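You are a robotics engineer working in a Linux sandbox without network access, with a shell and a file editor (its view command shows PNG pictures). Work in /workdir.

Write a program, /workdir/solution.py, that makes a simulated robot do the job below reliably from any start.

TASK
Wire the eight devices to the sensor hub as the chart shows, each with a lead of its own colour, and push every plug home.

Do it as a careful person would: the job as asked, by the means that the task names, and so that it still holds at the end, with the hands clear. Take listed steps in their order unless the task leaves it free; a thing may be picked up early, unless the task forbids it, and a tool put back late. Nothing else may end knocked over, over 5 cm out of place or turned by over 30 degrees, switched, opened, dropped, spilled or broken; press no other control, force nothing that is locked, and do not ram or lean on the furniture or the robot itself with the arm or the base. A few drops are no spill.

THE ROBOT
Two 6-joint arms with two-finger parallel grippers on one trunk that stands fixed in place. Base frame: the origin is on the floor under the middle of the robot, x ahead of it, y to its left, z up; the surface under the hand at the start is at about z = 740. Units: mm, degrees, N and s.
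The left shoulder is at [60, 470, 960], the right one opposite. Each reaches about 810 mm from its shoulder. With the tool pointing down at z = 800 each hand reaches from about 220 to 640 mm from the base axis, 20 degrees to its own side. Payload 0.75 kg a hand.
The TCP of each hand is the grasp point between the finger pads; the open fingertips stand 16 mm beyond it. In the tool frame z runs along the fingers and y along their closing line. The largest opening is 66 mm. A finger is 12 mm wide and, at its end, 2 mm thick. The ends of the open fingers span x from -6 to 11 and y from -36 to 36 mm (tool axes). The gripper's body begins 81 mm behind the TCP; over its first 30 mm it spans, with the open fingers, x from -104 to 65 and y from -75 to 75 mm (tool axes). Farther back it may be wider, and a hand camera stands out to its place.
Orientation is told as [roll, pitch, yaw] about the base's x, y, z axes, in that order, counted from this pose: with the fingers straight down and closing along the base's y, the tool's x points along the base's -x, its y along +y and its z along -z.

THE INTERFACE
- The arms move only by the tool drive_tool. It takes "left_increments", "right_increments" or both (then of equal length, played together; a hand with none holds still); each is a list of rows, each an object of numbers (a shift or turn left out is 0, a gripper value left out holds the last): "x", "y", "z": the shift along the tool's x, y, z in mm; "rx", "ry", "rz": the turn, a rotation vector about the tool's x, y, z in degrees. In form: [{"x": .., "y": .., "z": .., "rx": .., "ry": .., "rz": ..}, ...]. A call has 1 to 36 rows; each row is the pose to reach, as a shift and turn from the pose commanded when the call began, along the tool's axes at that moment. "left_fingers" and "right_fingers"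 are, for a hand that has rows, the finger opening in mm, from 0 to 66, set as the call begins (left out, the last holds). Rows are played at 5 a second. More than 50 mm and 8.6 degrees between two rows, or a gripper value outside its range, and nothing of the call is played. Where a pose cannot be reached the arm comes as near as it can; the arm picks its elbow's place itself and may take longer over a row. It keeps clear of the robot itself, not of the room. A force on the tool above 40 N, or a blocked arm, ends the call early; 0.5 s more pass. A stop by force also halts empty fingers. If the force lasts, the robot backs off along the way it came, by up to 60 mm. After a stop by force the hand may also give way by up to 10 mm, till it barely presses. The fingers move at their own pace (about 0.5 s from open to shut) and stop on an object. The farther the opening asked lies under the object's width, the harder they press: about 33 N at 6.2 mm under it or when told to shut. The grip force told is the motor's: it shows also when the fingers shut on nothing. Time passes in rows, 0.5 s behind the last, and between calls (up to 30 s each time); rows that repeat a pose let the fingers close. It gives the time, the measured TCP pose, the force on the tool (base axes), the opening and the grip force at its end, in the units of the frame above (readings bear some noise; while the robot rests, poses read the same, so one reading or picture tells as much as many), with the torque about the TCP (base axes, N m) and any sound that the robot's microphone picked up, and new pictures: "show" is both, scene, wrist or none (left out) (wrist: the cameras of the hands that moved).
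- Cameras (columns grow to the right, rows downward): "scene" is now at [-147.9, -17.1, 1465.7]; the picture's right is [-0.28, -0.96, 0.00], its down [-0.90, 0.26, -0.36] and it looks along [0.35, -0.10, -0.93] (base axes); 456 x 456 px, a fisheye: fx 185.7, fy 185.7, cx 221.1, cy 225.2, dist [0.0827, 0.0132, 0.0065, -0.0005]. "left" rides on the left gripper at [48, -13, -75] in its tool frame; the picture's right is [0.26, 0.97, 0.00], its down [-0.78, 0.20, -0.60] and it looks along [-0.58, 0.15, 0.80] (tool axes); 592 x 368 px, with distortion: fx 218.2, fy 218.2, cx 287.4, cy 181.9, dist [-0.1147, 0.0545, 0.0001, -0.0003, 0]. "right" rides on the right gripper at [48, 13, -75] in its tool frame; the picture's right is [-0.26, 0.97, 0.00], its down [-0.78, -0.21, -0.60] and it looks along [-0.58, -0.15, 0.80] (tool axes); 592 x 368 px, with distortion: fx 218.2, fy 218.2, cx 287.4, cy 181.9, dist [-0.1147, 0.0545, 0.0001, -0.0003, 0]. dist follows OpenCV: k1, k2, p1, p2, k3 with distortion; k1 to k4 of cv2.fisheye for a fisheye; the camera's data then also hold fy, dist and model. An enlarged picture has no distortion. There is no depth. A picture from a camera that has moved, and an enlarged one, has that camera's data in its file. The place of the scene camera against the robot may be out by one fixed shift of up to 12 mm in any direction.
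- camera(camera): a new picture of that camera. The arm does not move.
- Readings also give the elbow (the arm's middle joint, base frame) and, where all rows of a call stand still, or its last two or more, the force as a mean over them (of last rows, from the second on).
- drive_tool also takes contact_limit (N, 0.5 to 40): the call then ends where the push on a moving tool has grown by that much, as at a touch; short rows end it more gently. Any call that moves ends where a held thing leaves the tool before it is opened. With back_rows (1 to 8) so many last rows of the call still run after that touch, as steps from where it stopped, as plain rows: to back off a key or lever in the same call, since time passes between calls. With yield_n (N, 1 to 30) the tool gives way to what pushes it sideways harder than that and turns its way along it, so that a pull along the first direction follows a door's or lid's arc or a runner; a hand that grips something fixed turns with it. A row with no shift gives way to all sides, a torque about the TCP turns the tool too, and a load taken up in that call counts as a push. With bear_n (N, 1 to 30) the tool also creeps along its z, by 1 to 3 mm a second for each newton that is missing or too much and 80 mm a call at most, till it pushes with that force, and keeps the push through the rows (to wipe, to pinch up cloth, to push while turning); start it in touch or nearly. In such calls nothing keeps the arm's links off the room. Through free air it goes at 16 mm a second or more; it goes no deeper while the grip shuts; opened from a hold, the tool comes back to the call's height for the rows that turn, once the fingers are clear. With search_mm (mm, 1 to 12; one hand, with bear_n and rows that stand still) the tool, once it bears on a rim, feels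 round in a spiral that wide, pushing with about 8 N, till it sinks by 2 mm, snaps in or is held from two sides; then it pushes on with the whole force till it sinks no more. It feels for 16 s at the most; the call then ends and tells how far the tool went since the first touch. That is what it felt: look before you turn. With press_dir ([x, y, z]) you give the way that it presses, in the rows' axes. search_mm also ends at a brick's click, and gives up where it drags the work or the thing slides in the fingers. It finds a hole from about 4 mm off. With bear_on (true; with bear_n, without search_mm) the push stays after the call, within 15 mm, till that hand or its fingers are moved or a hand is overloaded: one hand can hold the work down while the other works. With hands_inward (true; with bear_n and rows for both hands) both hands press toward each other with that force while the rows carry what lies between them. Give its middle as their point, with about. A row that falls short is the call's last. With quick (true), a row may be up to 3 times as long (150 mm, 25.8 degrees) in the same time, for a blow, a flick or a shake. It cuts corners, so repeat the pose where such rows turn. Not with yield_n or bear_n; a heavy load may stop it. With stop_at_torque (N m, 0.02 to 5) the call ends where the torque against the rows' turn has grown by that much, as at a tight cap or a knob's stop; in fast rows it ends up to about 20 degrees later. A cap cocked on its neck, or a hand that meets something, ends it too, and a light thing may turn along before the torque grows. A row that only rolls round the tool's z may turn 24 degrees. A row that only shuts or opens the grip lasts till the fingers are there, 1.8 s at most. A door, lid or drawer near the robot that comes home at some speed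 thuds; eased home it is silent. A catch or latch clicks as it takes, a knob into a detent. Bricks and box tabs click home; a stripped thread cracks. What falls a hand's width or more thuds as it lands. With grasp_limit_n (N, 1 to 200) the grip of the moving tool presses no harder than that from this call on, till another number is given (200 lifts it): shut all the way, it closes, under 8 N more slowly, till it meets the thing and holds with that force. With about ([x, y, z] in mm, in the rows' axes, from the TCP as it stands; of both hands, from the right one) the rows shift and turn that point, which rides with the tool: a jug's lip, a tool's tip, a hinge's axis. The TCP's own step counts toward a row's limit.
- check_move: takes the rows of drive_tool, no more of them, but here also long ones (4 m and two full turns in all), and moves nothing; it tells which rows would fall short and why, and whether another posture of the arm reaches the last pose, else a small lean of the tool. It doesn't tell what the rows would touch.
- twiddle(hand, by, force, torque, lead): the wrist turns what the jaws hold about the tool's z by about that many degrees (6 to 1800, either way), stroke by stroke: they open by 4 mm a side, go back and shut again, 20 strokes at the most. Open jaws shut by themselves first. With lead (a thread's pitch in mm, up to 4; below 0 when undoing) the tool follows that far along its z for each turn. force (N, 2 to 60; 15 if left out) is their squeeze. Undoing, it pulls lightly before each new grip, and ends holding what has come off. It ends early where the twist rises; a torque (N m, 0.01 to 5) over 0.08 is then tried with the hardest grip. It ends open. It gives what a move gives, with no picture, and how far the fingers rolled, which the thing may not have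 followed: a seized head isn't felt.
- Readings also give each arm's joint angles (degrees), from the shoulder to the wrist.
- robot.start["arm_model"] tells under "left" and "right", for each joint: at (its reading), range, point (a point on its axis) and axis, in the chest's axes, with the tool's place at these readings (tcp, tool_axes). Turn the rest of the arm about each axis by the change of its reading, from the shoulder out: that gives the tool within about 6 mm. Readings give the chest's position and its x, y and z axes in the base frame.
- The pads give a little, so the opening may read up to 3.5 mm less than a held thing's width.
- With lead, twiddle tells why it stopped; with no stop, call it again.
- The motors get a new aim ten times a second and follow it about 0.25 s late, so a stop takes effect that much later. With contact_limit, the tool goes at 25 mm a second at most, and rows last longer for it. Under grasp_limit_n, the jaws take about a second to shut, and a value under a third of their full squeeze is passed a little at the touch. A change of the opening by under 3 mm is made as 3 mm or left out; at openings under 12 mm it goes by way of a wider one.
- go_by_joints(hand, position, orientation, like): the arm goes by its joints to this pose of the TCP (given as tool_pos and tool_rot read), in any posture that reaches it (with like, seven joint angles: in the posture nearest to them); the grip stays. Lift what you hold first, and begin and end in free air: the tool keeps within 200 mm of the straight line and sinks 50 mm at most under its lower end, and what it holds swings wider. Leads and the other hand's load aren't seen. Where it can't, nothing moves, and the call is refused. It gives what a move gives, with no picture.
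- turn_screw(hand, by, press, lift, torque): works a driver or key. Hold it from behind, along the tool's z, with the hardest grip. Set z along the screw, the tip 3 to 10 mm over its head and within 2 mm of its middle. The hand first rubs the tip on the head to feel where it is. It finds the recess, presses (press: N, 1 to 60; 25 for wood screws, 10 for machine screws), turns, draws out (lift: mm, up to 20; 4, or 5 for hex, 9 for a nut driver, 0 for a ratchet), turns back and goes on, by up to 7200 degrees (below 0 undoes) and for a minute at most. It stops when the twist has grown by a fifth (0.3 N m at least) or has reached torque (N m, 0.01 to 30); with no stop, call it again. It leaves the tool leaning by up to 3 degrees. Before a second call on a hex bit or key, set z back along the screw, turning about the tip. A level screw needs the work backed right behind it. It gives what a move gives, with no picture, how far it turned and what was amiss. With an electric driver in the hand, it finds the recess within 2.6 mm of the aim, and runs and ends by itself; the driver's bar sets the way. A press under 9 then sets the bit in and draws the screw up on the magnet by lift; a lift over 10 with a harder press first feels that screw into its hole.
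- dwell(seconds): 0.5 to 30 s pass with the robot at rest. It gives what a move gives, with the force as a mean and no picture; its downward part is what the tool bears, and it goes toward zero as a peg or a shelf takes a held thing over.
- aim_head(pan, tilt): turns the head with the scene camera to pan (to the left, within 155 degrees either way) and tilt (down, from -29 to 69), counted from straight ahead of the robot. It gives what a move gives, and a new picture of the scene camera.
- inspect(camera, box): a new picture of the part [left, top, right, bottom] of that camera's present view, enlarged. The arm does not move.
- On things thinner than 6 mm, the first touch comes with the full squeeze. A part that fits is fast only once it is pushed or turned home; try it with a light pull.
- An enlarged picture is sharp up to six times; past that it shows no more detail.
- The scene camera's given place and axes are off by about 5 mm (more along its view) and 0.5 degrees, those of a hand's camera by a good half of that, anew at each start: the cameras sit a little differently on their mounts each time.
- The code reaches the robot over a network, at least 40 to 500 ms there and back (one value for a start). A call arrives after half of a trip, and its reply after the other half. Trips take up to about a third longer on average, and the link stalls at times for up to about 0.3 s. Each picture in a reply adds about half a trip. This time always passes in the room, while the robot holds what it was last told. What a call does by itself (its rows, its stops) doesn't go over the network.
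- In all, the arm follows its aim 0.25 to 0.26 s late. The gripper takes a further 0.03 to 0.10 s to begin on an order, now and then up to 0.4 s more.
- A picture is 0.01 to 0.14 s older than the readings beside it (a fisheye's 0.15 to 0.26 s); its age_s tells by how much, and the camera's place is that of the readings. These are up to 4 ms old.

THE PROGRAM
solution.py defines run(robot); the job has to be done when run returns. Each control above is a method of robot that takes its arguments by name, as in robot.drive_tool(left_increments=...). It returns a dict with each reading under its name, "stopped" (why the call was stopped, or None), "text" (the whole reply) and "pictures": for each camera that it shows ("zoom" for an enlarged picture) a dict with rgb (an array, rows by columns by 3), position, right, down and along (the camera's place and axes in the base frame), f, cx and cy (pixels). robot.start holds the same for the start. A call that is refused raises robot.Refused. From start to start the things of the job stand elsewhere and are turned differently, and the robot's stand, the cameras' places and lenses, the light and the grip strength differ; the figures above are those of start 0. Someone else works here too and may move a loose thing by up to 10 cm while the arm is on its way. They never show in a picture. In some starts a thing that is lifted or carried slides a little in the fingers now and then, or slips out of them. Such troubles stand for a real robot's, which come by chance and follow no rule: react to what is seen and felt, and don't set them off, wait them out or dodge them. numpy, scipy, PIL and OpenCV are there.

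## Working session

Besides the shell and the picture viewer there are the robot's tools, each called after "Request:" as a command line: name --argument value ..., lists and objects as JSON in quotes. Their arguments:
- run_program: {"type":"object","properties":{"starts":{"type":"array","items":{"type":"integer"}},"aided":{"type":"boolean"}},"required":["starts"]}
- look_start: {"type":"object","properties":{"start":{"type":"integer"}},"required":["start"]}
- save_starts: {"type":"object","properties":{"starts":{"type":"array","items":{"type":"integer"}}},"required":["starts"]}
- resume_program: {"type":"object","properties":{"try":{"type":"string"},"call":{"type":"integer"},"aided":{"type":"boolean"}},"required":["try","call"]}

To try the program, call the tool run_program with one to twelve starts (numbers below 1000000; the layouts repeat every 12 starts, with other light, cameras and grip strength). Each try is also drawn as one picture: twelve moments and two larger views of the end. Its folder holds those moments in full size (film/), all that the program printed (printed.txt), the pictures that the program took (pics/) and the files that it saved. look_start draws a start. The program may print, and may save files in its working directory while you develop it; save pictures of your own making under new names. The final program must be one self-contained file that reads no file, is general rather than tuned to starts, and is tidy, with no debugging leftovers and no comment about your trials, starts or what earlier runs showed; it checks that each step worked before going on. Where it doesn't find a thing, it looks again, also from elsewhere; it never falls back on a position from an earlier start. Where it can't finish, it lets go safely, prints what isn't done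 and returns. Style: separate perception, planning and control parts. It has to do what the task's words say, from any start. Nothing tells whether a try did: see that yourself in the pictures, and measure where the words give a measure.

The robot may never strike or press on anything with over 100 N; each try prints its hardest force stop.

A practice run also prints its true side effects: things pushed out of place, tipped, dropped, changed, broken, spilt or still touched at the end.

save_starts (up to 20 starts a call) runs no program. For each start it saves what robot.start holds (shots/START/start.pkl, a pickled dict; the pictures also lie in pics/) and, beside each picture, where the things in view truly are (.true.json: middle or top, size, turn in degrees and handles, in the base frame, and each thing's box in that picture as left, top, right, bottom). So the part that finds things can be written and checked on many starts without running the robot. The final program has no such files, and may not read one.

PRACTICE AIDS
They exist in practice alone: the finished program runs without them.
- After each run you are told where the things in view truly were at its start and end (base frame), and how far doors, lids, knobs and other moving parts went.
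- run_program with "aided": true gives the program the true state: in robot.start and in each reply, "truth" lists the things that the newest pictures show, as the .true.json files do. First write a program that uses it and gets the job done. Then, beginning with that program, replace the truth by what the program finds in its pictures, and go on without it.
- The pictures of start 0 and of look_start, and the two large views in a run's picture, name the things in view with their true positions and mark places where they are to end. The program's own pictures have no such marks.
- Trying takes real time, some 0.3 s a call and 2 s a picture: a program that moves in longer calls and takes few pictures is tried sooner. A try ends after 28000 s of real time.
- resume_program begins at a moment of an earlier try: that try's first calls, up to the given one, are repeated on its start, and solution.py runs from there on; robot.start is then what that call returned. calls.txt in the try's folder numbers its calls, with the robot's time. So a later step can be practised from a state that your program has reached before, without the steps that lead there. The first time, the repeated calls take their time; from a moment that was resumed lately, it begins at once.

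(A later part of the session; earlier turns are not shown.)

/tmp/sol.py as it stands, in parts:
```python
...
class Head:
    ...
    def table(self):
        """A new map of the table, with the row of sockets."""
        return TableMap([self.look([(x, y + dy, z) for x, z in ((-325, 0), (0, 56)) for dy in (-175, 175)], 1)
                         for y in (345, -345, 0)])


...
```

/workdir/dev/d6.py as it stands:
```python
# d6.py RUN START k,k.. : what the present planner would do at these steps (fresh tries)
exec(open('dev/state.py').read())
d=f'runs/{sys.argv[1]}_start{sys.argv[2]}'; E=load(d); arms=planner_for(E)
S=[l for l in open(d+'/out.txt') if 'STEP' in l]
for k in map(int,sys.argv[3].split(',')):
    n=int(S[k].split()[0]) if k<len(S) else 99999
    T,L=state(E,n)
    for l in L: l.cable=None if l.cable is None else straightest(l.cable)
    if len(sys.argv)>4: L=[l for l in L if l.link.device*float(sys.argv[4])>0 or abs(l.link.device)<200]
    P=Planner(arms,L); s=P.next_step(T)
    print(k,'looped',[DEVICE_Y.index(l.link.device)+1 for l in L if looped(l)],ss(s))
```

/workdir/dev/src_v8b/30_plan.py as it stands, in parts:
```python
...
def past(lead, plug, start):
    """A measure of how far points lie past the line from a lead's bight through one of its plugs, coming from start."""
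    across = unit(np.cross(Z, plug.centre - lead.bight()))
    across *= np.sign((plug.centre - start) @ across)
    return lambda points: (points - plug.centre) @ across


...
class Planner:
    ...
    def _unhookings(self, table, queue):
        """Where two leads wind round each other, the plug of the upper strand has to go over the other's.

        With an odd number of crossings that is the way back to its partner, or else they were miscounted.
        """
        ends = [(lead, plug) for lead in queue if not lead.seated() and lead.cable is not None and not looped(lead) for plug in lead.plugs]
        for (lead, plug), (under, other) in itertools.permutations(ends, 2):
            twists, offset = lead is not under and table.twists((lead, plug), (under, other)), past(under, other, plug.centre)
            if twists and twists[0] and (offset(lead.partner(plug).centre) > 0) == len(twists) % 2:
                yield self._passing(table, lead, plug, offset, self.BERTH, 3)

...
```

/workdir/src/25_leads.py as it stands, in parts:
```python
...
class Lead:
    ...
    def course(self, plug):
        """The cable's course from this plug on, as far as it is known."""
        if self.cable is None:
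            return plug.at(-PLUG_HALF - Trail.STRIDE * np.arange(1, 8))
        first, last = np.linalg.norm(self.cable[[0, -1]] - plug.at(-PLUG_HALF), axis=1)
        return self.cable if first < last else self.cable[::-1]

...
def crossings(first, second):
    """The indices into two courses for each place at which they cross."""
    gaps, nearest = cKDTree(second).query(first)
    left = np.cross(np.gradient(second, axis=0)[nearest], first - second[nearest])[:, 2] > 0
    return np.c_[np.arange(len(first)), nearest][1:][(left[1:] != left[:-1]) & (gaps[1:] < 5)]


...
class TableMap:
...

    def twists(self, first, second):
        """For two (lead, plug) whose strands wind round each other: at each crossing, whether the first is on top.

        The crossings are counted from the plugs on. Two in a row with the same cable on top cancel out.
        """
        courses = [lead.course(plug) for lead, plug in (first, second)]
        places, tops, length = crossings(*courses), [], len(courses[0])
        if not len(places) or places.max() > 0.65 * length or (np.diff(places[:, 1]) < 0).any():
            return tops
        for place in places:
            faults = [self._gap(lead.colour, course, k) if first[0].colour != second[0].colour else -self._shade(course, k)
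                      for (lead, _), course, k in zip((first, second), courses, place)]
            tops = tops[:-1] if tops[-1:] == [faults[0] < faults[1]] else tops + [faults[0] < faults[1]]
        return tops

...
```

View /tmp/m.png

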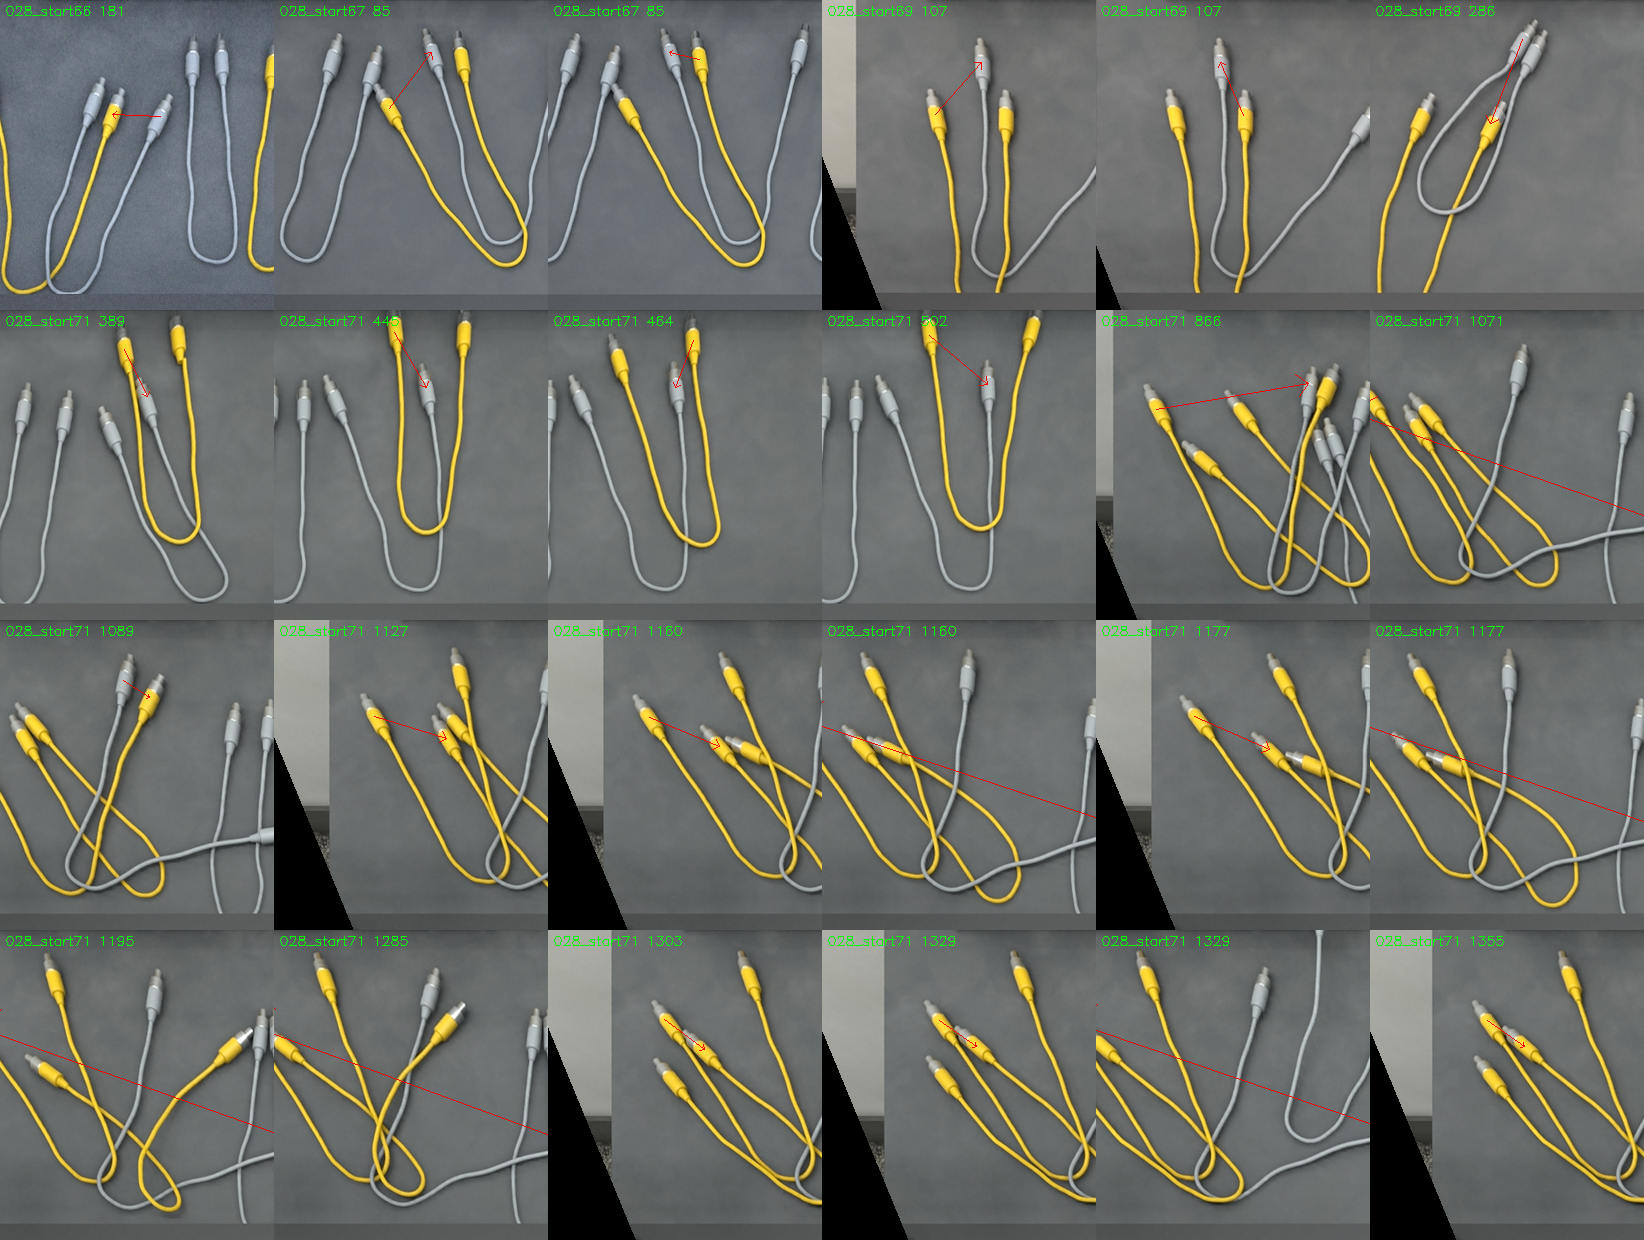

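```bash
cd /workdir; python - <<'E'
p='src/25_leads.py'; s=open(p).read()
old=s[s.index("    def twists(self, first, second):"):s.index("        for place in places:\n            faults")]
new='''    def twists(self, first, second, share):
        """For two (lead, plug) whose strands wind round each other: at each crossing, whether the first is on top.

        The crossings are counted from the plugs on, and have to begin within this share of the cables' length.
        Two in a row with the same cable on top cancel out.
        """
        courses = [lead.course(plug) for lead, plug in (first, second)]
        places, tops, length = crossings(*courses), [], len(courses[0])
        if not len(places) or places.max() > 0.65 * length or places[0].max() > share * length or (np.diff(places[:, 1]) < 0).any():
            return tops
'''
s=s.replace(old,new); open(p,'w').write(s)
p='src/30_plan.py'; s=open(p).read()
old='''            twists, offset = lead is not under and table.twists((lead, plug), (under, other)), past(under, other, plug.centre)
'''
new='''            swapped = (plug.centre[1] - other.centre[1]) * (lead.link.device - under.link.device) < 0
            twists = lead is not under and table.twists((lead, plug), (under, other), 0.65 if swapped else 0.5)
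            offset = past(under, other, plug.centre)
'''
assert old in s
s=s.replace(old,new); open(p,'w').write(s)
E
bash dev/mk.sh; python dev/d6.py 034 2 10,11,12,14,18,19; python dev/d6.py 034 14 16,17,18;  python dev/d6.py 034 35 5,6,7,8,9
```

```text
10 looped [8] untangle 4 right (-46,89,7 h31 p-0 s0.84) -> (-60,40,7 h19 p-0 s1.00) spot 92 draw 0 l18 r0/0 hz 0.0 c7.2
11 looped [8] untangle 2 left (-78,322,7 h9 p-0 s0.86) -> (-100,116,7 h-43 p0 s1.00) spot 0 draw 0 l18 r0/0 hz 0.0 c2.6
12 looped [8] untangle 4 right (-58,52,7 h31 p-0 s0.72) -> (-80,-4,7 h13 p-0 s1.00) spot 0 draw 0 l34 r0/0 hz 0.2 c6.6
14 looped [8] untangle 4 right (-58,52,7 h31 p-0 s0.71) -> (-70,-4,7 h11 p-0 s1.00) spot 0 draw 0 l34 r0/0 hz 0.2 c6.3
18 looped [8] untangle 4 right (-58,52,7 h31 p-0 s0.71) -> (-80,-4,7 h12 p-0 s1.00) spot 0 draw 0 l34 r0/0 hz 0.2 c6.4
19 looped [8] drag 2 left (-70,372,7 h30 p-0 s0.86) -> (-101,421,7 h16 p-0 s1.00) spot 182 draw 0 l0 r0/0 hz 0.0 c0.5
16 looped [8] untangle 3 left (-105,294,7 h-1 p0 s0.85) -> (-130,252,7 h-21 p0 s1.00) spot 0 draw 0 l10 r0/0 hz 0.0 c7.2
17 looped [8] lay 2 left (-102,346,7 h-11 p-0 s0.81) -> (-100,368,7 h2 p-0 s1.00) spot 0 draw 0 l10 r0/0 hz 0.0 c0.2
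18 looped [8] lay 2 left (-100,269,7 h-21 p-0 s0.83) -> (-90,324,7 h2 p-0 s1.00) spot 0 draw 0 l10 r0/0 hz 0.0 c0.4
5 looped [6] untangle 3 left (-68,164,7 h-20 p-0 s0.90) -> (-100,160,7 h-25 p0 s1.00) spot 0 draw 0 l10 r0/0 hz 0.0 c4.6
6 looped [6] untangle 1 left (-135,342,7 h-33 p-0 s0.75) -> (-110,396,7 h-19 p0 s1.00) spot 0 draw 0 l10 r0/0 hz 0.0 c0.3
7 looped [6] untangle 1 left (-141,330,7 h-42 p-0 s0.81) -> (-110,384,7 h-22 p0 s1.00) spot 56 draw 0 l10 r0/0 hz 0.9 c3.5
8 looped [6] untangle 3 left (-86,122,7 h-20 p-0 s0.91) -> (-110,92,7 h-33 p0 s1.00) spot 0 draw 0 l10 r0/0 hz 0.0 c0.8
9 looped [6] untangle 3 left (-68,161,7 h-19 p-0 s0.85) -> (-90,120,7 h-35 p0 s1.00) spot 0 draw 0 l10 r0/0 hz 0.0 c1.1
```

```bash
cd /workdir; cat src/40_control.py
```

```text
# ======================================================================================
# Control: the arms and the head
# ======================================================================================

def between(start, goal, pace, turn_pace=7.0):
    """Poses on the straight way from start to goal, ending with the goal."""
    change = difference(goal, start)
    count = max(1, math.ceil(np.linalg.norm(change[:3]) / pace), math.ceil(np.linalg.norm(change[3:]) / turn_pace))
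    return [pose(start[:3, 3] + change[:3] * k / count, turn(change[3:] * k / count) @ start[:3, :3])
            for k in range(1, count + 1)]


class Joints:
    """Commands that make up for the sag, the friction and the softness of an arm's joints."""
    SAG = np.array([0, 0.7, 0.25, 0, 0, 0])
    FRICTION = np.array([0.23, 0.15, 0.07, 0, 0, 0])
    LOADED_FRICTION = np.array([0, 0.55, 0.55, 0, 0, 0])
    STIFFNESS = np.array([1.2, 4.6, 4.5, 1.0, 2.3, 0.6])

    def __init__(self, kinematics):
        self.kinematics = kinematics
        self.trim, self.sense, self.last = np.zeros(6), np.zeros(6), None

    def slacken(self, joints):
        """Takes it that the arm rests here, with no joint pulling either way."""
        self.sense, self.last = np.zeros(6), joints + self.trim

    def follow(self, joints):
        """Notes which way each joint turns to get here."""
        motion = joints + self.trim - self.last
        turning = np.abs(motion) > 0.02
        self.sense = np.where(turning, np.sign(motion), self.sense)
        self.last = self.last + motion * turning

    def strive(self, joints, way):
        """Takes it that each joint pulls as it does when the tool moves this way."""
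        self.sense = np.sign(np.linalg.solve(self.kinematics.jacobian(joints), np.r_[way, 0, 0, 0]))

    def command(self, joints, force=np.zeros(3), point=np.zeros(3)):
        """The pose to command for these joint angles and for a force on a point, in the base frame."""
        loads = self.kinematics.loads(joints)
        _, points, axes = self.kinematics.chain(joints)
        torques = (np.cross(point - points, force) * axes).sum(1) / 1000
        friction = self.FRICTION + self.LOADED_FRICTION * np.abs(loads)
        return self.kinematics.forward(joints + self.trim - self.SAG * loads + self.sense * friction + torques / self.STIFFNESS)

    def learn(self, joints, miss):
        """Trims the first three joints by most of what the tool missed its goal by."""
        error = np.linalg.solve(self.kinematics.jacobian(joints)[:3, :3], miss)
        self.trim[:3] = np.clip(self.trim[:3] + 0.7 * np.clip(error, -0.8, 0.8), -1.5, 1.5)


class Arm:
    """One arm with its gripper and camera, moved by true poses in the rack frame."""
    LONGEST_LEAD, FULL_SQUEEZE = 84.0, 200.0

    def __init__(self, robot, side):
        start = robot.start
        self.robot, self.side, self.sign = robot, side, 1 if side == 'left' else -1
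        self.kinematics = Kinematics(start['arm_model'][side], pose(start['chest position'], np.transpose(start['chest axes'])))
        self._read(start)
        self.motors = Joints(self.kinematics)
        self.motors.slacken(self.joints)
        self.aim, self.aim_known, self.snapped = self.reading, False, False
        self.wide_view = View(start['pictures'][side])
        self.calibration = Calibration(self.kinematics, np.eye(4), inverse(self.reading) @ self.wide_view.pose)
        self.rest = pose((200, 470 * self.sign, 1000), FINGERS_DOWN)

    def _read(self, reply):
        rotation = Rotation.from_euler('xyz', reply[f'{self.side}_tool_rot'], degrees=True).as_matrix()
        self.reading = pose(reply[f'{self.side}_tool_pos'], rotation @ FINGERS_DOWN)
        told = np.array(reply[f'{self.side}_joint angles'], float)[self.kinematics.used]
        exact = self.kinematics.solve(self.reading, told)
        self.joints = told if exact is None or np.abs(exact - told).max() > 3 else exact
        self.width = reply[f'{self.side}_gripper_width']
        self.force = np.array(reply[f'{self.side}_ft_force'])

    @property
    def tool(self):
        return self.calibration.tool(self.joints)

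    def _call(self, control, **arguments):
        try:
            reply = control(**arguments)
        except self.robot.Refused as refusal:
            raise Trouble(f'the {self.side} arm refused a move ({refusal})') from refusal
        self._read(reply)
        return reply

    def _drive(self, aims, fingers=None, squeeze=FULL_SQUEEZE):
        options = {} if fingers is None else {f'{self.side}_fingers': float(fingers), 'grasp_limit_n': squeeze}
        for first in range(0, len(aims), 36):
            part = aims[first:first + 36]
            rows = [dict(zip(('x', 'y', 'z', 'rx', 'ry', 'rz'), difference(inverse(self.aim) @ aim, np.eye(4)).tolist()))
                    for aim in part]
            reply = self._call(self.robot.drive_tool, **{f'{self.side}_increments': rows}, **options)
            self.snapped |= 'snap' in reply['text']
            self.aim, options = part[-1], {}
            if reply['stopped']:
                self.aim, self.aim_known = self.reading, False
                self.motors.slacken(self.joints)
                raise Trouble(f'the {self.side} arm was stopped ({reply["stopped"]})')

    def _joints_at(self, tool, near):
        joints = self.calibration.joints(tool, near)
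        if joints is None or (joints < self.kinematics.limits[:, 0]).any() or (joints > self.kinematics.limits[:, 1]).any():
            raise Trouble(f'the {self.side} arm cannot reach a pose')
        self.motors.follow(joints)
        return joints

    def move(self, *goals, pace=40.0, fingers=None, hold=1, learn=False):
        """Goes through the goals in straight lines; gives the shift by which it missed the last.

        A move that is to learn from that miss has to end gently and in free air.
        """
        joints, tool, aims = self.joints, self.tool, [self.aim]
        for goal in goals:
            for waypoint in between(tool, goal, 30.0, 10.0):
                joints = self._joints_at(waypoint, joints)
            aims += between(aims[-1], self.motors.command(joints), pace)
            tool = goal
        self._drive(aims[1:] + aims[-1:] * hold, fingers)
        miss = tool[:3, 3] - self.tool[:3, 3]
        if learn:
            self.motors.learn(joints, miss @ self.calibration.base[:3, :3])
        return miss

    def press(self, steps, point):
        """Plays (pose, force) steps: a point of the tool frame pushes into the rack with that force.

        The shoulder's upright joint is soft, and a command too far ahead of the tool counts as
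        a blocked arm. Where that threatens, a side force takes some of the load off this joint.
        """
        to_base, aims = inverse(self.calibration.base), [self.aim]
        for tool, force in steps:
            joints = self._joints_at(tool, self.joints)
            self.motors.strive(joints, to_base[:3, 0])
            for side in np.arange(0, 14, 0.5):
                aim = self.motors.command(joints, to_base[:3, :3] @ (force, -self.sign * side, 0), apply(to_base @ tool, point))
                if np.linalg.norm(aim[:3, 3] - self.kinematics.forward(joints)[:3, 3]) < self.LONGEST_LEAD:
                    break
            aims += between(aims[-1], aim, 40.0)
        self._drive(aims[1:] + aims[-1:])

    def relax(self):
        """Stays where it is without pushing any way."""
        self.motors.slacken(self.joints)
        aims = between(self.aim, self.motors.command(self.joints), 20.0, 3.0)
        self._drive(aims + aims[-1:])

    def set_fingers(self, width, squeeze=FULL_SQUEEZE):
        self._drive([self.aim] * 3, width, squeeze)

    def park(self):
        """Goes to rest beside the table, out of the head camera's way."""
        with contextlib.suppress(Trouble):
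            self._drive(between(self.aim, self.rest, 45.0, 8.0))
        if not self.aim_known or np.linalg.norm(self.reading[:3, 3] - self.rest[:3, 3]) > 40:
            self._call(self.robot.go_by_joints, hand=self.side, position=self.rest[:3, 3].tolist(), orientation=[0, 0, 0],
                       like=np.insert(self.kinematics.solve(self.rest, self.kinematics.home), 2, 0.0).tolist())
        self.aim, self.aim_known = self.rest, True
        self.motors.slacken(self.joints)

    def picture(self):
        """The whole picture of the hand's camera, as the readings place it."""
        return View(self.robot.camera(camera=self.side)['pictures'][self.side])

    def look(self, points, margin):
        """An enlarged view of these points of the rack frame."""
        wide = copy.copy(self.wide_view)
        wide.pose = self.tool @ self.calibration.mount
        return self.calibration.place(enlarge(self.robot, self.side, wide, points, margin), self.joints)


def enlarge(robot, camera, wide, points, margin):
    """An enlarged picture of what a camera's wide view shows of the points."""
    pixels, size = wide.project(points).reshape(-1, 2), np.array(wide.rgb.shape[1::-1])
    low, high = np.clip(pixels.min(0) - margin, 0, size - 20), np.clip(pixels.max(0) + margin, 20, size)
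    return View(robot.inspect(camera=camera, box=[int(v) for v in (*low, *high)])['pictures']['zoom'])


class Head:
    """The head camera, which keeps its aim once it has found the rack."""
    AIMS = ((0, 50), (0, 42), (15, 50), (-15, 50), (0, 58))

    def __init__(self, robot):
        self.robot, self.wide, self.frame = robot, None, None

    def look(self, points, margin=4):
        return enlarge(self.robot, 'scene', self.wide.moved(self.frame), points, margin).moved(self.frame)

    def find_rack(self, pan, tilt):
        """Aims the head and fixes the rack frame; gives the Face and the links of the chart."""
        self.wide = View(self.robot.aim_head(pan=pan, tilt=tilt)['pictures']['scene'])
        rough = find_hub(enlarge(self.robot, 'scene', self.wide, [(450, 350, 740), (680, -350, 840), (680, 350, 840)], 4))
        if rough is None:
            raise Trouble('the hub is not in view')
        self.frame = inverse(rough)
        views = [self.look([(0, y + dy, z) for dy in (-165, 165) for z in (20, 110)]) for y in (290, -290, 0)]
        views = [view.moved(rough) for view in views]
        self.frame = fit_head(views, rough)
        if self.frame is None:
            raise Trouble('the sockets are not in view')
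        views = [view.moved(self.frame) for view in views]
        chart = [self.look([(CHART_X, y + dy, z) for dy in (-160, 160) for z in (160, 310)]) for y in (150, -150)]
        return Face(views), read_chart(chart + views)

    def base(self):
        """The robot's base frame in the rack frame, roughly."""
        rack = inverse(self.frame)
        return inverse(pose((*rack[:2, 3], TABLE_Z), turn(turn_vector(rack[:3, :3]) * Z)))

    def table(self):
        """A new map of the table, with the row of sockets."""
        return TableMap([self.look([(x, y + dy, z) for x, z in ((-325, 0), (0, 56)) for dy in (-175, 175)], 1)
                         for y in (345, -345, 0)])


# ======================================================================================
# Control: handling the plugs
# ======================================================================================

class Hand:
    """What one arm does with plugs. It moves a lead gently, since a jerk sends the other plug rolling."""
    CARRY_Z, RELEASE_Z = 78.0, 18.0
    LIGHT_SQUEEZE, GENTLE_PACE = 5.0, 12.0
    SIGHTING_POSES = ((-110, 380, 120, 0, 22, 0), (-75, 240, 100, -25, 25, 0), (-55, 170, 90, 0, 25, 0),
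                      (-130, 60, 90, -15, 28, 0), (-65, 10, 100, 0, 25, 33), (-100, 150, 160, 0, 25, 20),
                      (-115, 230, 90, 20, 22, 0), (-60, 340, 95, 0, 22, 0))
    ENTRY = ((0, 0), (2.5, 0), (2.5, 0), (2.5, 0), (3, 3), (4, 6), (5, 9))
    PUSHES = ((14, 0), (17.5, 0), (20, 0), (22.5, 0), (25, 0), (23, 2), (23, 4), (26, 1), (27, 0))
    FIRM_PUSHES = (6, 12, 17, 21)

    def __init__(self, arm):
        self.arm, self.held, self.grip, self.sideways = arm, None, None, []

    def calibrate(self, face, base):
        """Looks at the rack from several poses to learn where the hand truly is."""
        arm, sign = self.arm, self.arm.sign
        arm.calibration = calibration = Calibration(arm.kinematics, base, arm.calibration.given_mount)
        for x, y, z, heading, lean, roll in self.SIGHTING_POSES:
            tool = pose((x, sign * y, z), tool_rotation(sign * heading, lean, -sign * roll))
            while calibration.posture(tool)[0] > 565:
                tool = shifted(tool, 10 * sign * Y)
            arm.move(tool, hold=2)
            view = arm.picture()
            matches = face.match(calibration.place(view, arm.joints))
            if matches:
                calibration.sights.append((view, arm.joints, *matches))
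                calibration.fit()
        arm.park()
        if len(calibration.sights) < 4:
            raise Trouble(f'the {arm.side} hand does not see the rack')

    def overview(self, y):
        """A map of a part of the table from the hand's camera."""
        views = []
        for x, z, lean, near, far in ((-272, 215, 0, -325, -175), (-186, 230, 15, -185, 0)):
            self.arm.move(pose((x, y, z), tool_rotation(0, lean)), hold=2)
            views.append(self.arm.look([(x, y + dy, 0) for x in (near, far) for dy in (-150, 150)], 0))
        self.arm.park()
        return TableMap(views)

    def holds(self):
        """Whether the fingers are shut on the plug, or on its cable if that is what they took."""
        return self.held is not None and (11.5 if self.grip.overhang < 1 else 1.0) < self.arm.width < 16.5

    def _look_at(self, plug, margin, *others):
        ends = plug.at(np.array([-31.0, 30.0]))
        return self.arm.look([*(ends + 8 * Y), *(ends - 8 * Y), *others], margin)

    def approach(self, plug, grip, table, colour):
        """Goes above a plug on the table and measures it from there. One that is fetched by its cable may be hidden."""
        tool, self.grip = grip.on(plug), grip
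        self.arm.move(backed(tool, 110), backed(tool, 70), backed(tool, 58), fingers=OPENING, hold=2, learn=True)
        seen = grip.overhang < 60 and locate(self._look_at(plug, 20), table, plug, colour)
        if seen:
            was_propped = plug.propped
            plug.centre, plug.axis = seen.centre, seen.axis if grip.overhang < PLUG_HALF else plug.axis
            if plug.propped and not was_propped:
                raise Propped('a plug rests on its tip')
        elif grip.overhang < 1:
            raise NoPlug('a plug is not where it was seen')

    def take(self, plug):
        """Takes hold of the plug that was approached.

        A cable is held so lightly that a wired one, if caught with it, slips before its plug comes out.
        """
        arm, tool = self.arm, self.grip.on(plug)
        arm.move(backed(tool, 30), backed(tool, 20), learn=True)
        self._touch_down(tool, (12, 8, 4, 0) if plug.propped else (12, 8, 4, 0, -2, -4))
        held = plug.moved(inverse(arm.tool))
        self._shut(Plug(held.centre * (1, 0, 1), unit(held.axis * (1, 0, 1))))
        if arm.width < 11.5:
            arm.set_fingers(0, self.LIGHT_SQUEEZE)

    def lift(self, plug):
        """Lifts the plug that was taken, after drawing it out from under whatever covers it."""
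        tool = self.grip.on(plug)
        if self.grip.draw:
            plug.centre = plug.centre + self.grip.pull(plug)
            self.arm.move(shifted(tool, 6 * Z), shifted(self.grip.on(plug), 6 * Z), pace=8)
            tool = self.grip.on(plug)
        self.arm.move(backed(tool, 15), self._above(tool), pace=self.GENTLE_PACE)

    def drag(self, place, height):
        """Drags the cable that was taken at this height over the table and lets go."""
        start, goal = shifted(self.arm.tool, height * Z), shifted(self.grip.on(place), height * Z)
        self.arm.move(start, shifted(goal, (start[0, 3] - goal[0, 3]) * X), goal, pace=self.GENTLE_PACE)
        self.let_go()

    def take_seated(self, socket, grip):
        """Takes hold of a plug that sits in a socket, but not all the way."""
        self.grip = grip
        tool = holding(grip.held(), socket_point(socket) + 0.7 * SEAT_DEPTH * X, grip.socket_roll)
        self.arm.move(backed(tool, 110), backed(tool, 45), backed(tool, 30), fingers=OPENING, hold=2, learn=True)
        self.arm.move(backed(tool, 20), backed(tool, 12), pace=10, learn=True)
        self.arm.move(tool, pace=10)
        self._shut(grip.held())

    def push(self):
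        """Pushes the plug that was taken in its socket home and lets go."""
        for force in self.FIRM_PUSHES:
            self._push(force)
        self.let_go()

    def draw_out(self):
        """Pulls the plug that was taken in its socket straight out."""
        self.arm.move(shifted(self.arm.tool, -30 * X), pace=10)

    def _touch_down(self, tool, heights):
        """Lowers the open fingers in short steps till they touch, which must not be well above this pose."""
        arm, idle = self.arm, self.arm.force[2]
        for height in heights:
            arm.move(backed(tool, height))
            if arm.force[2] > idle + 3.5:
                break
        if arm.tool[2, 3] > tool[2, 3] + 4.5:
            raise Trouble('the fingers landed on something')
        if arm.force[2] > idle + 8:
            arm.move(shifted(arm.tool, 0.3 * Z))

    def _shut(self, held):
        self.held = held
        self.arm.set_fingers(0)
        if not self.holds():
            raise (Trouble if self.grip.overhang > 1 or self.arm.width > 1 else NoPlug)('the fingers missed a plug')

    def _above(self, tool):
        """The pose at carrying height that lies back along the fingers from a pose at the table."""
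        return backed(tool, (self.CARRY_Z + self.grip.overhang / 2 - PLUG_RADIUS) / -tool[2, 2])

    def _tip(self):
        return apply(self.arm.tool, self.held.at(PLUG_HALF))

    def _carry(self, *goals):
        """Draws the lifted plug clear of the rack and takes it through the goals; gives the miss at the last."""
        clear = shifted(self.arm.tool, min(-55 - self._tip()[0], 0) * X)
        miss = self.arm.move(clear, *goals, pace=self.GENTLE_PACE, hold=2, learn=True)
        if not self.holds():
            raise Trouble('a plug slipped out of the fingers')
        return np.linalg.norm(miss)

    def _sight(self, socket):
        """Measures the held plug anew; gives the hole's offset as the hand sees it.

        A plug can slide and tip between the fingers, but sideways it sits where the others did.
        """
        tool, leeway = self.arm.tool, 0.5 if len(self.sideways) > 1 else 1.0
        self.held.centre[1], self.held.axis[1] = np.median(self.sideways or [(0, 0)], 0)
        guess = self.held.moved(tool)
        view = self._look_at(guess, 5, socket_point(socket) + 10 * Z)
        near, far = (fit_plug(view, guess, np.cross(guess.axis, tool[:3, 1]), spread)
                     for spread in ((2, leeway, 1.2, 1, 2), (6, leeway, 3, 1, 7)))
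        seen = far if far.score > near.score + 0.03 else near
        if seen.score > 0.45:
            self.held = seen.moved(inverse(tool))
        if seen.score > 0.62:
            self.sideways.append((self.held.centre[1], self.held.axis[1]))
        hole = find_hole(view, socket, self.held.moved(tool))
        return np.zeros(2) if hole is None else hole

    def _holds_well(self, seated):
        """Whether the plug sits so in the fingers that the hand can get to the pose that seats it."""
        meant = self.grip.held()
        return (self.holds() and abs((self.held.centre - meant.centre) @ meant.axis) < 7 and lean_for(self.held) < self.grip.lean + 10
                and np.isfinite(strain(self.arm, seated, 590)) and not hits_rack(seated, -3))

    def seat(self, socket):
        """Brings the held plug to the socket, finds the hole, pushes the plug home and lets go."""
        arm, search = self.arm, HoleSearch()

        def at(depth, offset=(0, 0)):
            return holding(self.held, socket_point(socket) + (depth, *offset), self.grip.socket_roll)

        if self._carry(at(-55, (0, self.CARRY_Z - SOCKET_Z)), at(-34, (0, 4)), at(-24), at(-16)) > 8:
            raise Trouble('a cable holds the hand back')
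        for _ in range(5):
            hole = self._sight(socket)
            aim = hole + search.best()
            if not self._holds_well(at(SEAT_DEPTH)):
                raise Trouble('a plug has shifted in the fingers')
            for depth in (-9, -5, -2.5):
                if np.abs(arm.move(at(depth, aim), learn=True)[1:]).max() < 0.5 and depth > -9:
                    break
            arm.press([(at(depth, aim), force) for depth, force in self.ENTRY], self.held.at(PLUG_HALF))
            entry = self._tip() - socket_point(socket)
            entered = self._push_home()
            arm.relax()
            if arm.snapped:
                return self.let_go()
            if not entered:
                search.missed(entry[1:] - hole)
            arm.move(at(-22, aim), at(-15, aim), learn=True)
        raise Trouble('a plug does not go into its socket')

    def _push_home(self):
        """Pushes ever harder, at last with some rocking, till the plug is heard to snap in.

        Tells whether it had entered the hole at all.
        """
        arm, force = self.arm, self.ENTRY[-1][1]
        for wanted, rocking in self.PUSHES:
            depth = self._tip()[0]
            if arm.snapped or depth > SEAT_DEPTH + 6:
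                break
            if depth < np.interp(wanted, (14, 20), (3.0, 5.7)):
                return False
            force = min(wanted, force + 35 - np.linalg.norm(arm.force))
            self._push(force, rocking)
        return True

    def _push(self, force, rocking=0.0):
        tool = holding(self.held, self._tip() + X, self.grip.socket_roll, rocking)
        self.arm.press([(tool, force)] * 2, self.held.at(PLUG_HALF))

    def let_go(self):
        """Opens the fingers a little and draws them away. A stop by force halts the fingers, too."""
        arm, self.held = self.arm, None
        for _ in range(5):
            with contextlib.suppress(Trouble):
                arm.relax()
            with contextlib.suppress(Trouble):
                arm.set_fingers(OPENING)
            if arm.width > OPENING - 3:
                break
        arm.move(backed(arm.tool, 20), backed(arm.tool, 70), pace=20)

    def lay(self, place):
        """Brings the held plug down and lets go, with the fingers still above whatever lies there.

        A plug that dangles is trailed backwards as it comes down.
        """
        tool, trail = self.grip.on(place), 0.3 * self.grip.overhang * place.axis
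        self._carry(shifted(self._above(tool), trail), shifted(tool, 35 * Z + trail / 2), shifted(tool, self.RELEASE_Z * Z))
        self.let_go()

    def abandon(self, place):
        """Ends a step that went wrong: a plug that is still in the fingers goes back to this place, if one is given."""
        with contextlib.suppress(Trouble):
            if place and self.holds() and not self.arm.snapped:
                self.arm.relax()
                return self.lay(place)
        with contextlib.suppress(Trouble):
            self.let_go()
```

```bash
cd /workdir; cp dev/src_v8b/25_leads.py dev/src_v8b/30_plan.py src/; diff -r src dev/src_v8b; bash dev/mk.sh; timeout 400 python dev/mock2.py 0 | tail -5; bash dev/mk.sh dev/rec.py; python -m pyflakes /tmp/sol.py 2>&1 | head; tail -30 solution.py
```

```text
diff -r src/50_job.py dev/src_v8b/50_job.py
6c6
<     MOST_STEPS = 130
---
>     MOST_STEPS = 100
python3.13: No module named pyflakes
    if d: d[name]=g
    else: setattr(owner,name,g)
def _fit(r,v,g,up,sp): keep('fit',view=pv(v),guess=pl(g),up=up,spread=sp,result=pl(r),truth=G['robot'].last.get('truth')); note('  fit',r.centre-g.centre,np.degrees(r.axis-g.axis),'z %.1f score %.2f'%(r.centre[2],r.score))
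hook(globals(),'fit_plug',after=_fit)
hook(globals(),'find_hole',after=lambda r,v,y,p:note('  hole',r,'tip',p.at(27.5)-socket_point(y)))
hook(TableMap,'__init__',before=lambda s,views:keep('table',truth=[r.get('truth') for _,_,r in G['robot'].log[-3:]],views=[pv(v) for v in views],leads=pleads(G['job'].leads)))
def _leads(r,job,*a,**k):
    keep('leads',leads=pleads(job.leads))
    note('leads',' | '.join('%d:'%(DEVICE_Y.index(l.link.device)+1)+' '.join(map(ps,l.plugs))+(' ?' if l.cable is None else '') for l in sorted(job.leads,key=lambda l:-l.link.device) if l.loose()))
hook(Job,'track_leads',after=_leads); hook(Job,'find_leads',after=_leads); hook(Job,'look_closer',before=lambda j,y:note('CLOSER',y))
hook(Job,'__init__',before=lambda s,r:G.update(job=s))
hook(Hand,'calibrate',after=lambda r,h,*a:note('calibrated',[len(s[2]) for s in h.arm.calibration.sights],h.arm.calibration.values))
def _step(j,s):
    g=s.grip; note('STEP',s.action,DEVICE_Y.index(s.lead.link.device)+1,g.arm.side,ps(s.plug),'->',s.socket if s.place is None else ps(s.place),'spot %.0f draw %.0f lean %d roll %d/%d hazard %.1f cost %.1f'%(g.overhang*np.sign(g.spot[0,3]),g.draw,g.lean,g.roll,g.socket_roll,g.hazard,g.cost))
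hook(Job,'perform',before=_step)
hook(Hand,'approach',after=lambda r,h,p,*a:p.propped and note('  propped',p.pitch))
hook(Hand,'take',after=lambda r,h,*a:note('  width',h.arm.width,G['robot'].last[h.arm.side+'_grasp_force']))
hook(Planner,'standing_out',after=lambda r,p,t,l:r and note('OUT',[(q.socket,round(d,1)) for _,q,d in r]))
hook(Hand,'_sight',after=lambda r,h,*a:note('  held dlean %.1f'%(lean_for(h.held)-h.grip.lean),h.held.centre-h.grip.held().centre))
hook(Hand,'seat',after=lambda r,h,*a:note('SEATED'))
def _F(a): return np.array(G['robot'].last[a.side+'_ft_force'])
hook(Arm,'move',after=lambda r,a,*g,**k:note('    move',g[-1][:3,3],'miss',r,'F',_F(a),'trim',a.motors.trim[:3],'j4 %.0f'%a.joints[4]))
hook(Arm,'press',after=lambda r,a,st,pt:note('    press',st[-1][1],'tip',apply(a.tool,pt),'F',_F(a),'lead %.0f'%np.linalg.norm(a.aim[:3,3]-a.reading[:3,3])))
hook(Trouble,'__init__',before=lambda s,*a:note('TROUBLE',*a))
_run=run
def run(robot):
    G['robot']=robot=Rec(robot)
    try: _run(robot)
    except Exception: note(traceback.format_exc()); raise
    finally: keep('log',log=robot.log,start={k:v for k,v in robot.start.items() if k!='pictures'}); note('END')
Traceback (most recent call last):
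  File "/workdir/dev/mock2.py", line 29, in <module>
    for n in range(int(sys.argv[1]),int(sys.argv[2])):
                                        ~~~~~~~~^^^
IndexError: list index out of range
```

```bash
cd /workdir; timeout 500 python dev/mock2.py 0 1 | tail -4
```

```text
layout 0
drag377>-103,429@178 L0/0/0 h0 c0 b21; drag377>-103,429@178 L0/0/0 h0 c0 b21; drag377>-103,429@178 L0/0/0 h0 c0 b21; lay377>-150,452@0 L10/0/0 h0 c1 b29; lay333>-140,412@0 L10/0/0 h0 c0 b32; drag281>-101,344@178 L0/0/0 h0 c0 b25; drag281>-101,344@178 L0/0/0 h0 c0 b25; drag281>-101,344@178 L0/0/0 h0 c0 b25; lay281>-130,368@0 L10/0/0 h0 c0 b35; lay236>-110,324@0 L10/0/0 h0 c0 b39; drag164>-128,268@161 L10/0/0 h0 c1 b23; drag164>-128,268@161 L10/0/0 h0 c1 b23; drag164>-128,268@161 L10/0/0 h0 c1 b23; lay164>-120,280@0 L10/0/0 h0 c2 b43; lay119>-130,236@0 L10/0/0 h0 c1 b45; lay-388>-140,-452@0 R10/0/0 h0 c0 b18; drag-452>-137,-454@151 R0/0/0 h0 c2 b14; drag-452>-137,-454@151 R0/0/0 h0 c2 b14; drag-452>-137,-454@151 R0/0/0 h0 c2 b14; lay-344>-150,-408@0 R10/0/0 h0 c1 b17; lay-278>-100,-368@0 R10/0/0 h0 c0 b24; lay-238>-110,-324@0 R10/0/0 h0 c0 b24; drag-169>-99,-260@177 R0/0/0 h0 c0 b26; drag-169>-99,-260@177 R0/0/0 h0 c0 b26; drag-169>-99,-260@177 R0/0/0 h0 c0 b26; lay-169>-120,-280@0 R18/0/0 h0 c0 b30; lay-124>-110,-240@0 R10/0/0 h0 c0 b39; seat195 L25/0/0 h0 c0 b35; seat126 L32/0/0 h0 c1 b37; seat-195 R25/0/0 h0 c0 b27; seat54 R25/0/35 h0 c2 b12; seat-126 R25/0/0 h0 c0 b35; seat-265 R25/0/0 h0 c0 b20; seat-18 L28/0/35 h0 c5 b15; seat265 L25/0/0 h0 c0 b27; seat-54 R16/0/16 h0 c2 b15; seat-335 R22/8/0 h0 c2 b16; seat18 L25/0/35 h0 c2 b12; seat335 L25/0/0 h0 c0 b20; seat-90 R22/8/0 h0 c3 b14; seat-405 R22/8/0 h0 c3 b12; seat90 L25/0/16 h0 c0 b28; seat405 L25/0/0 h0 c0 b14; push-265 R25/0/0 h0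 c0 b23; push-126 R25/0/0 h0 c0 b37; push265 L25/0/0 h0 c0 b30; push-18 R25/0/16 h0 c0 b31; push-90 R25/0/0 h0 c0 b42; push-405 R25/0/8 h0 c0 b15; push90 L25/0/16 h0 c0 b32; push405 L25/0/0 h0 c0 b18; push195 L25/0/0 h0 c0 b38; push126 L25/0/8 h0 c0 b37; push-195 R25/0/0 h0 c0 b29; push54 L25/0/23 h0 c1 b27; push18 R25/0/23 h0 c1 b27; push335 L25/0/0 h0 c0 b23; push-54 R25/0/8 h0 c0 b37; push-335 R25/0/0 h0 c0 b18; 8 of 8 devices are wired.
4283 888 20s
```

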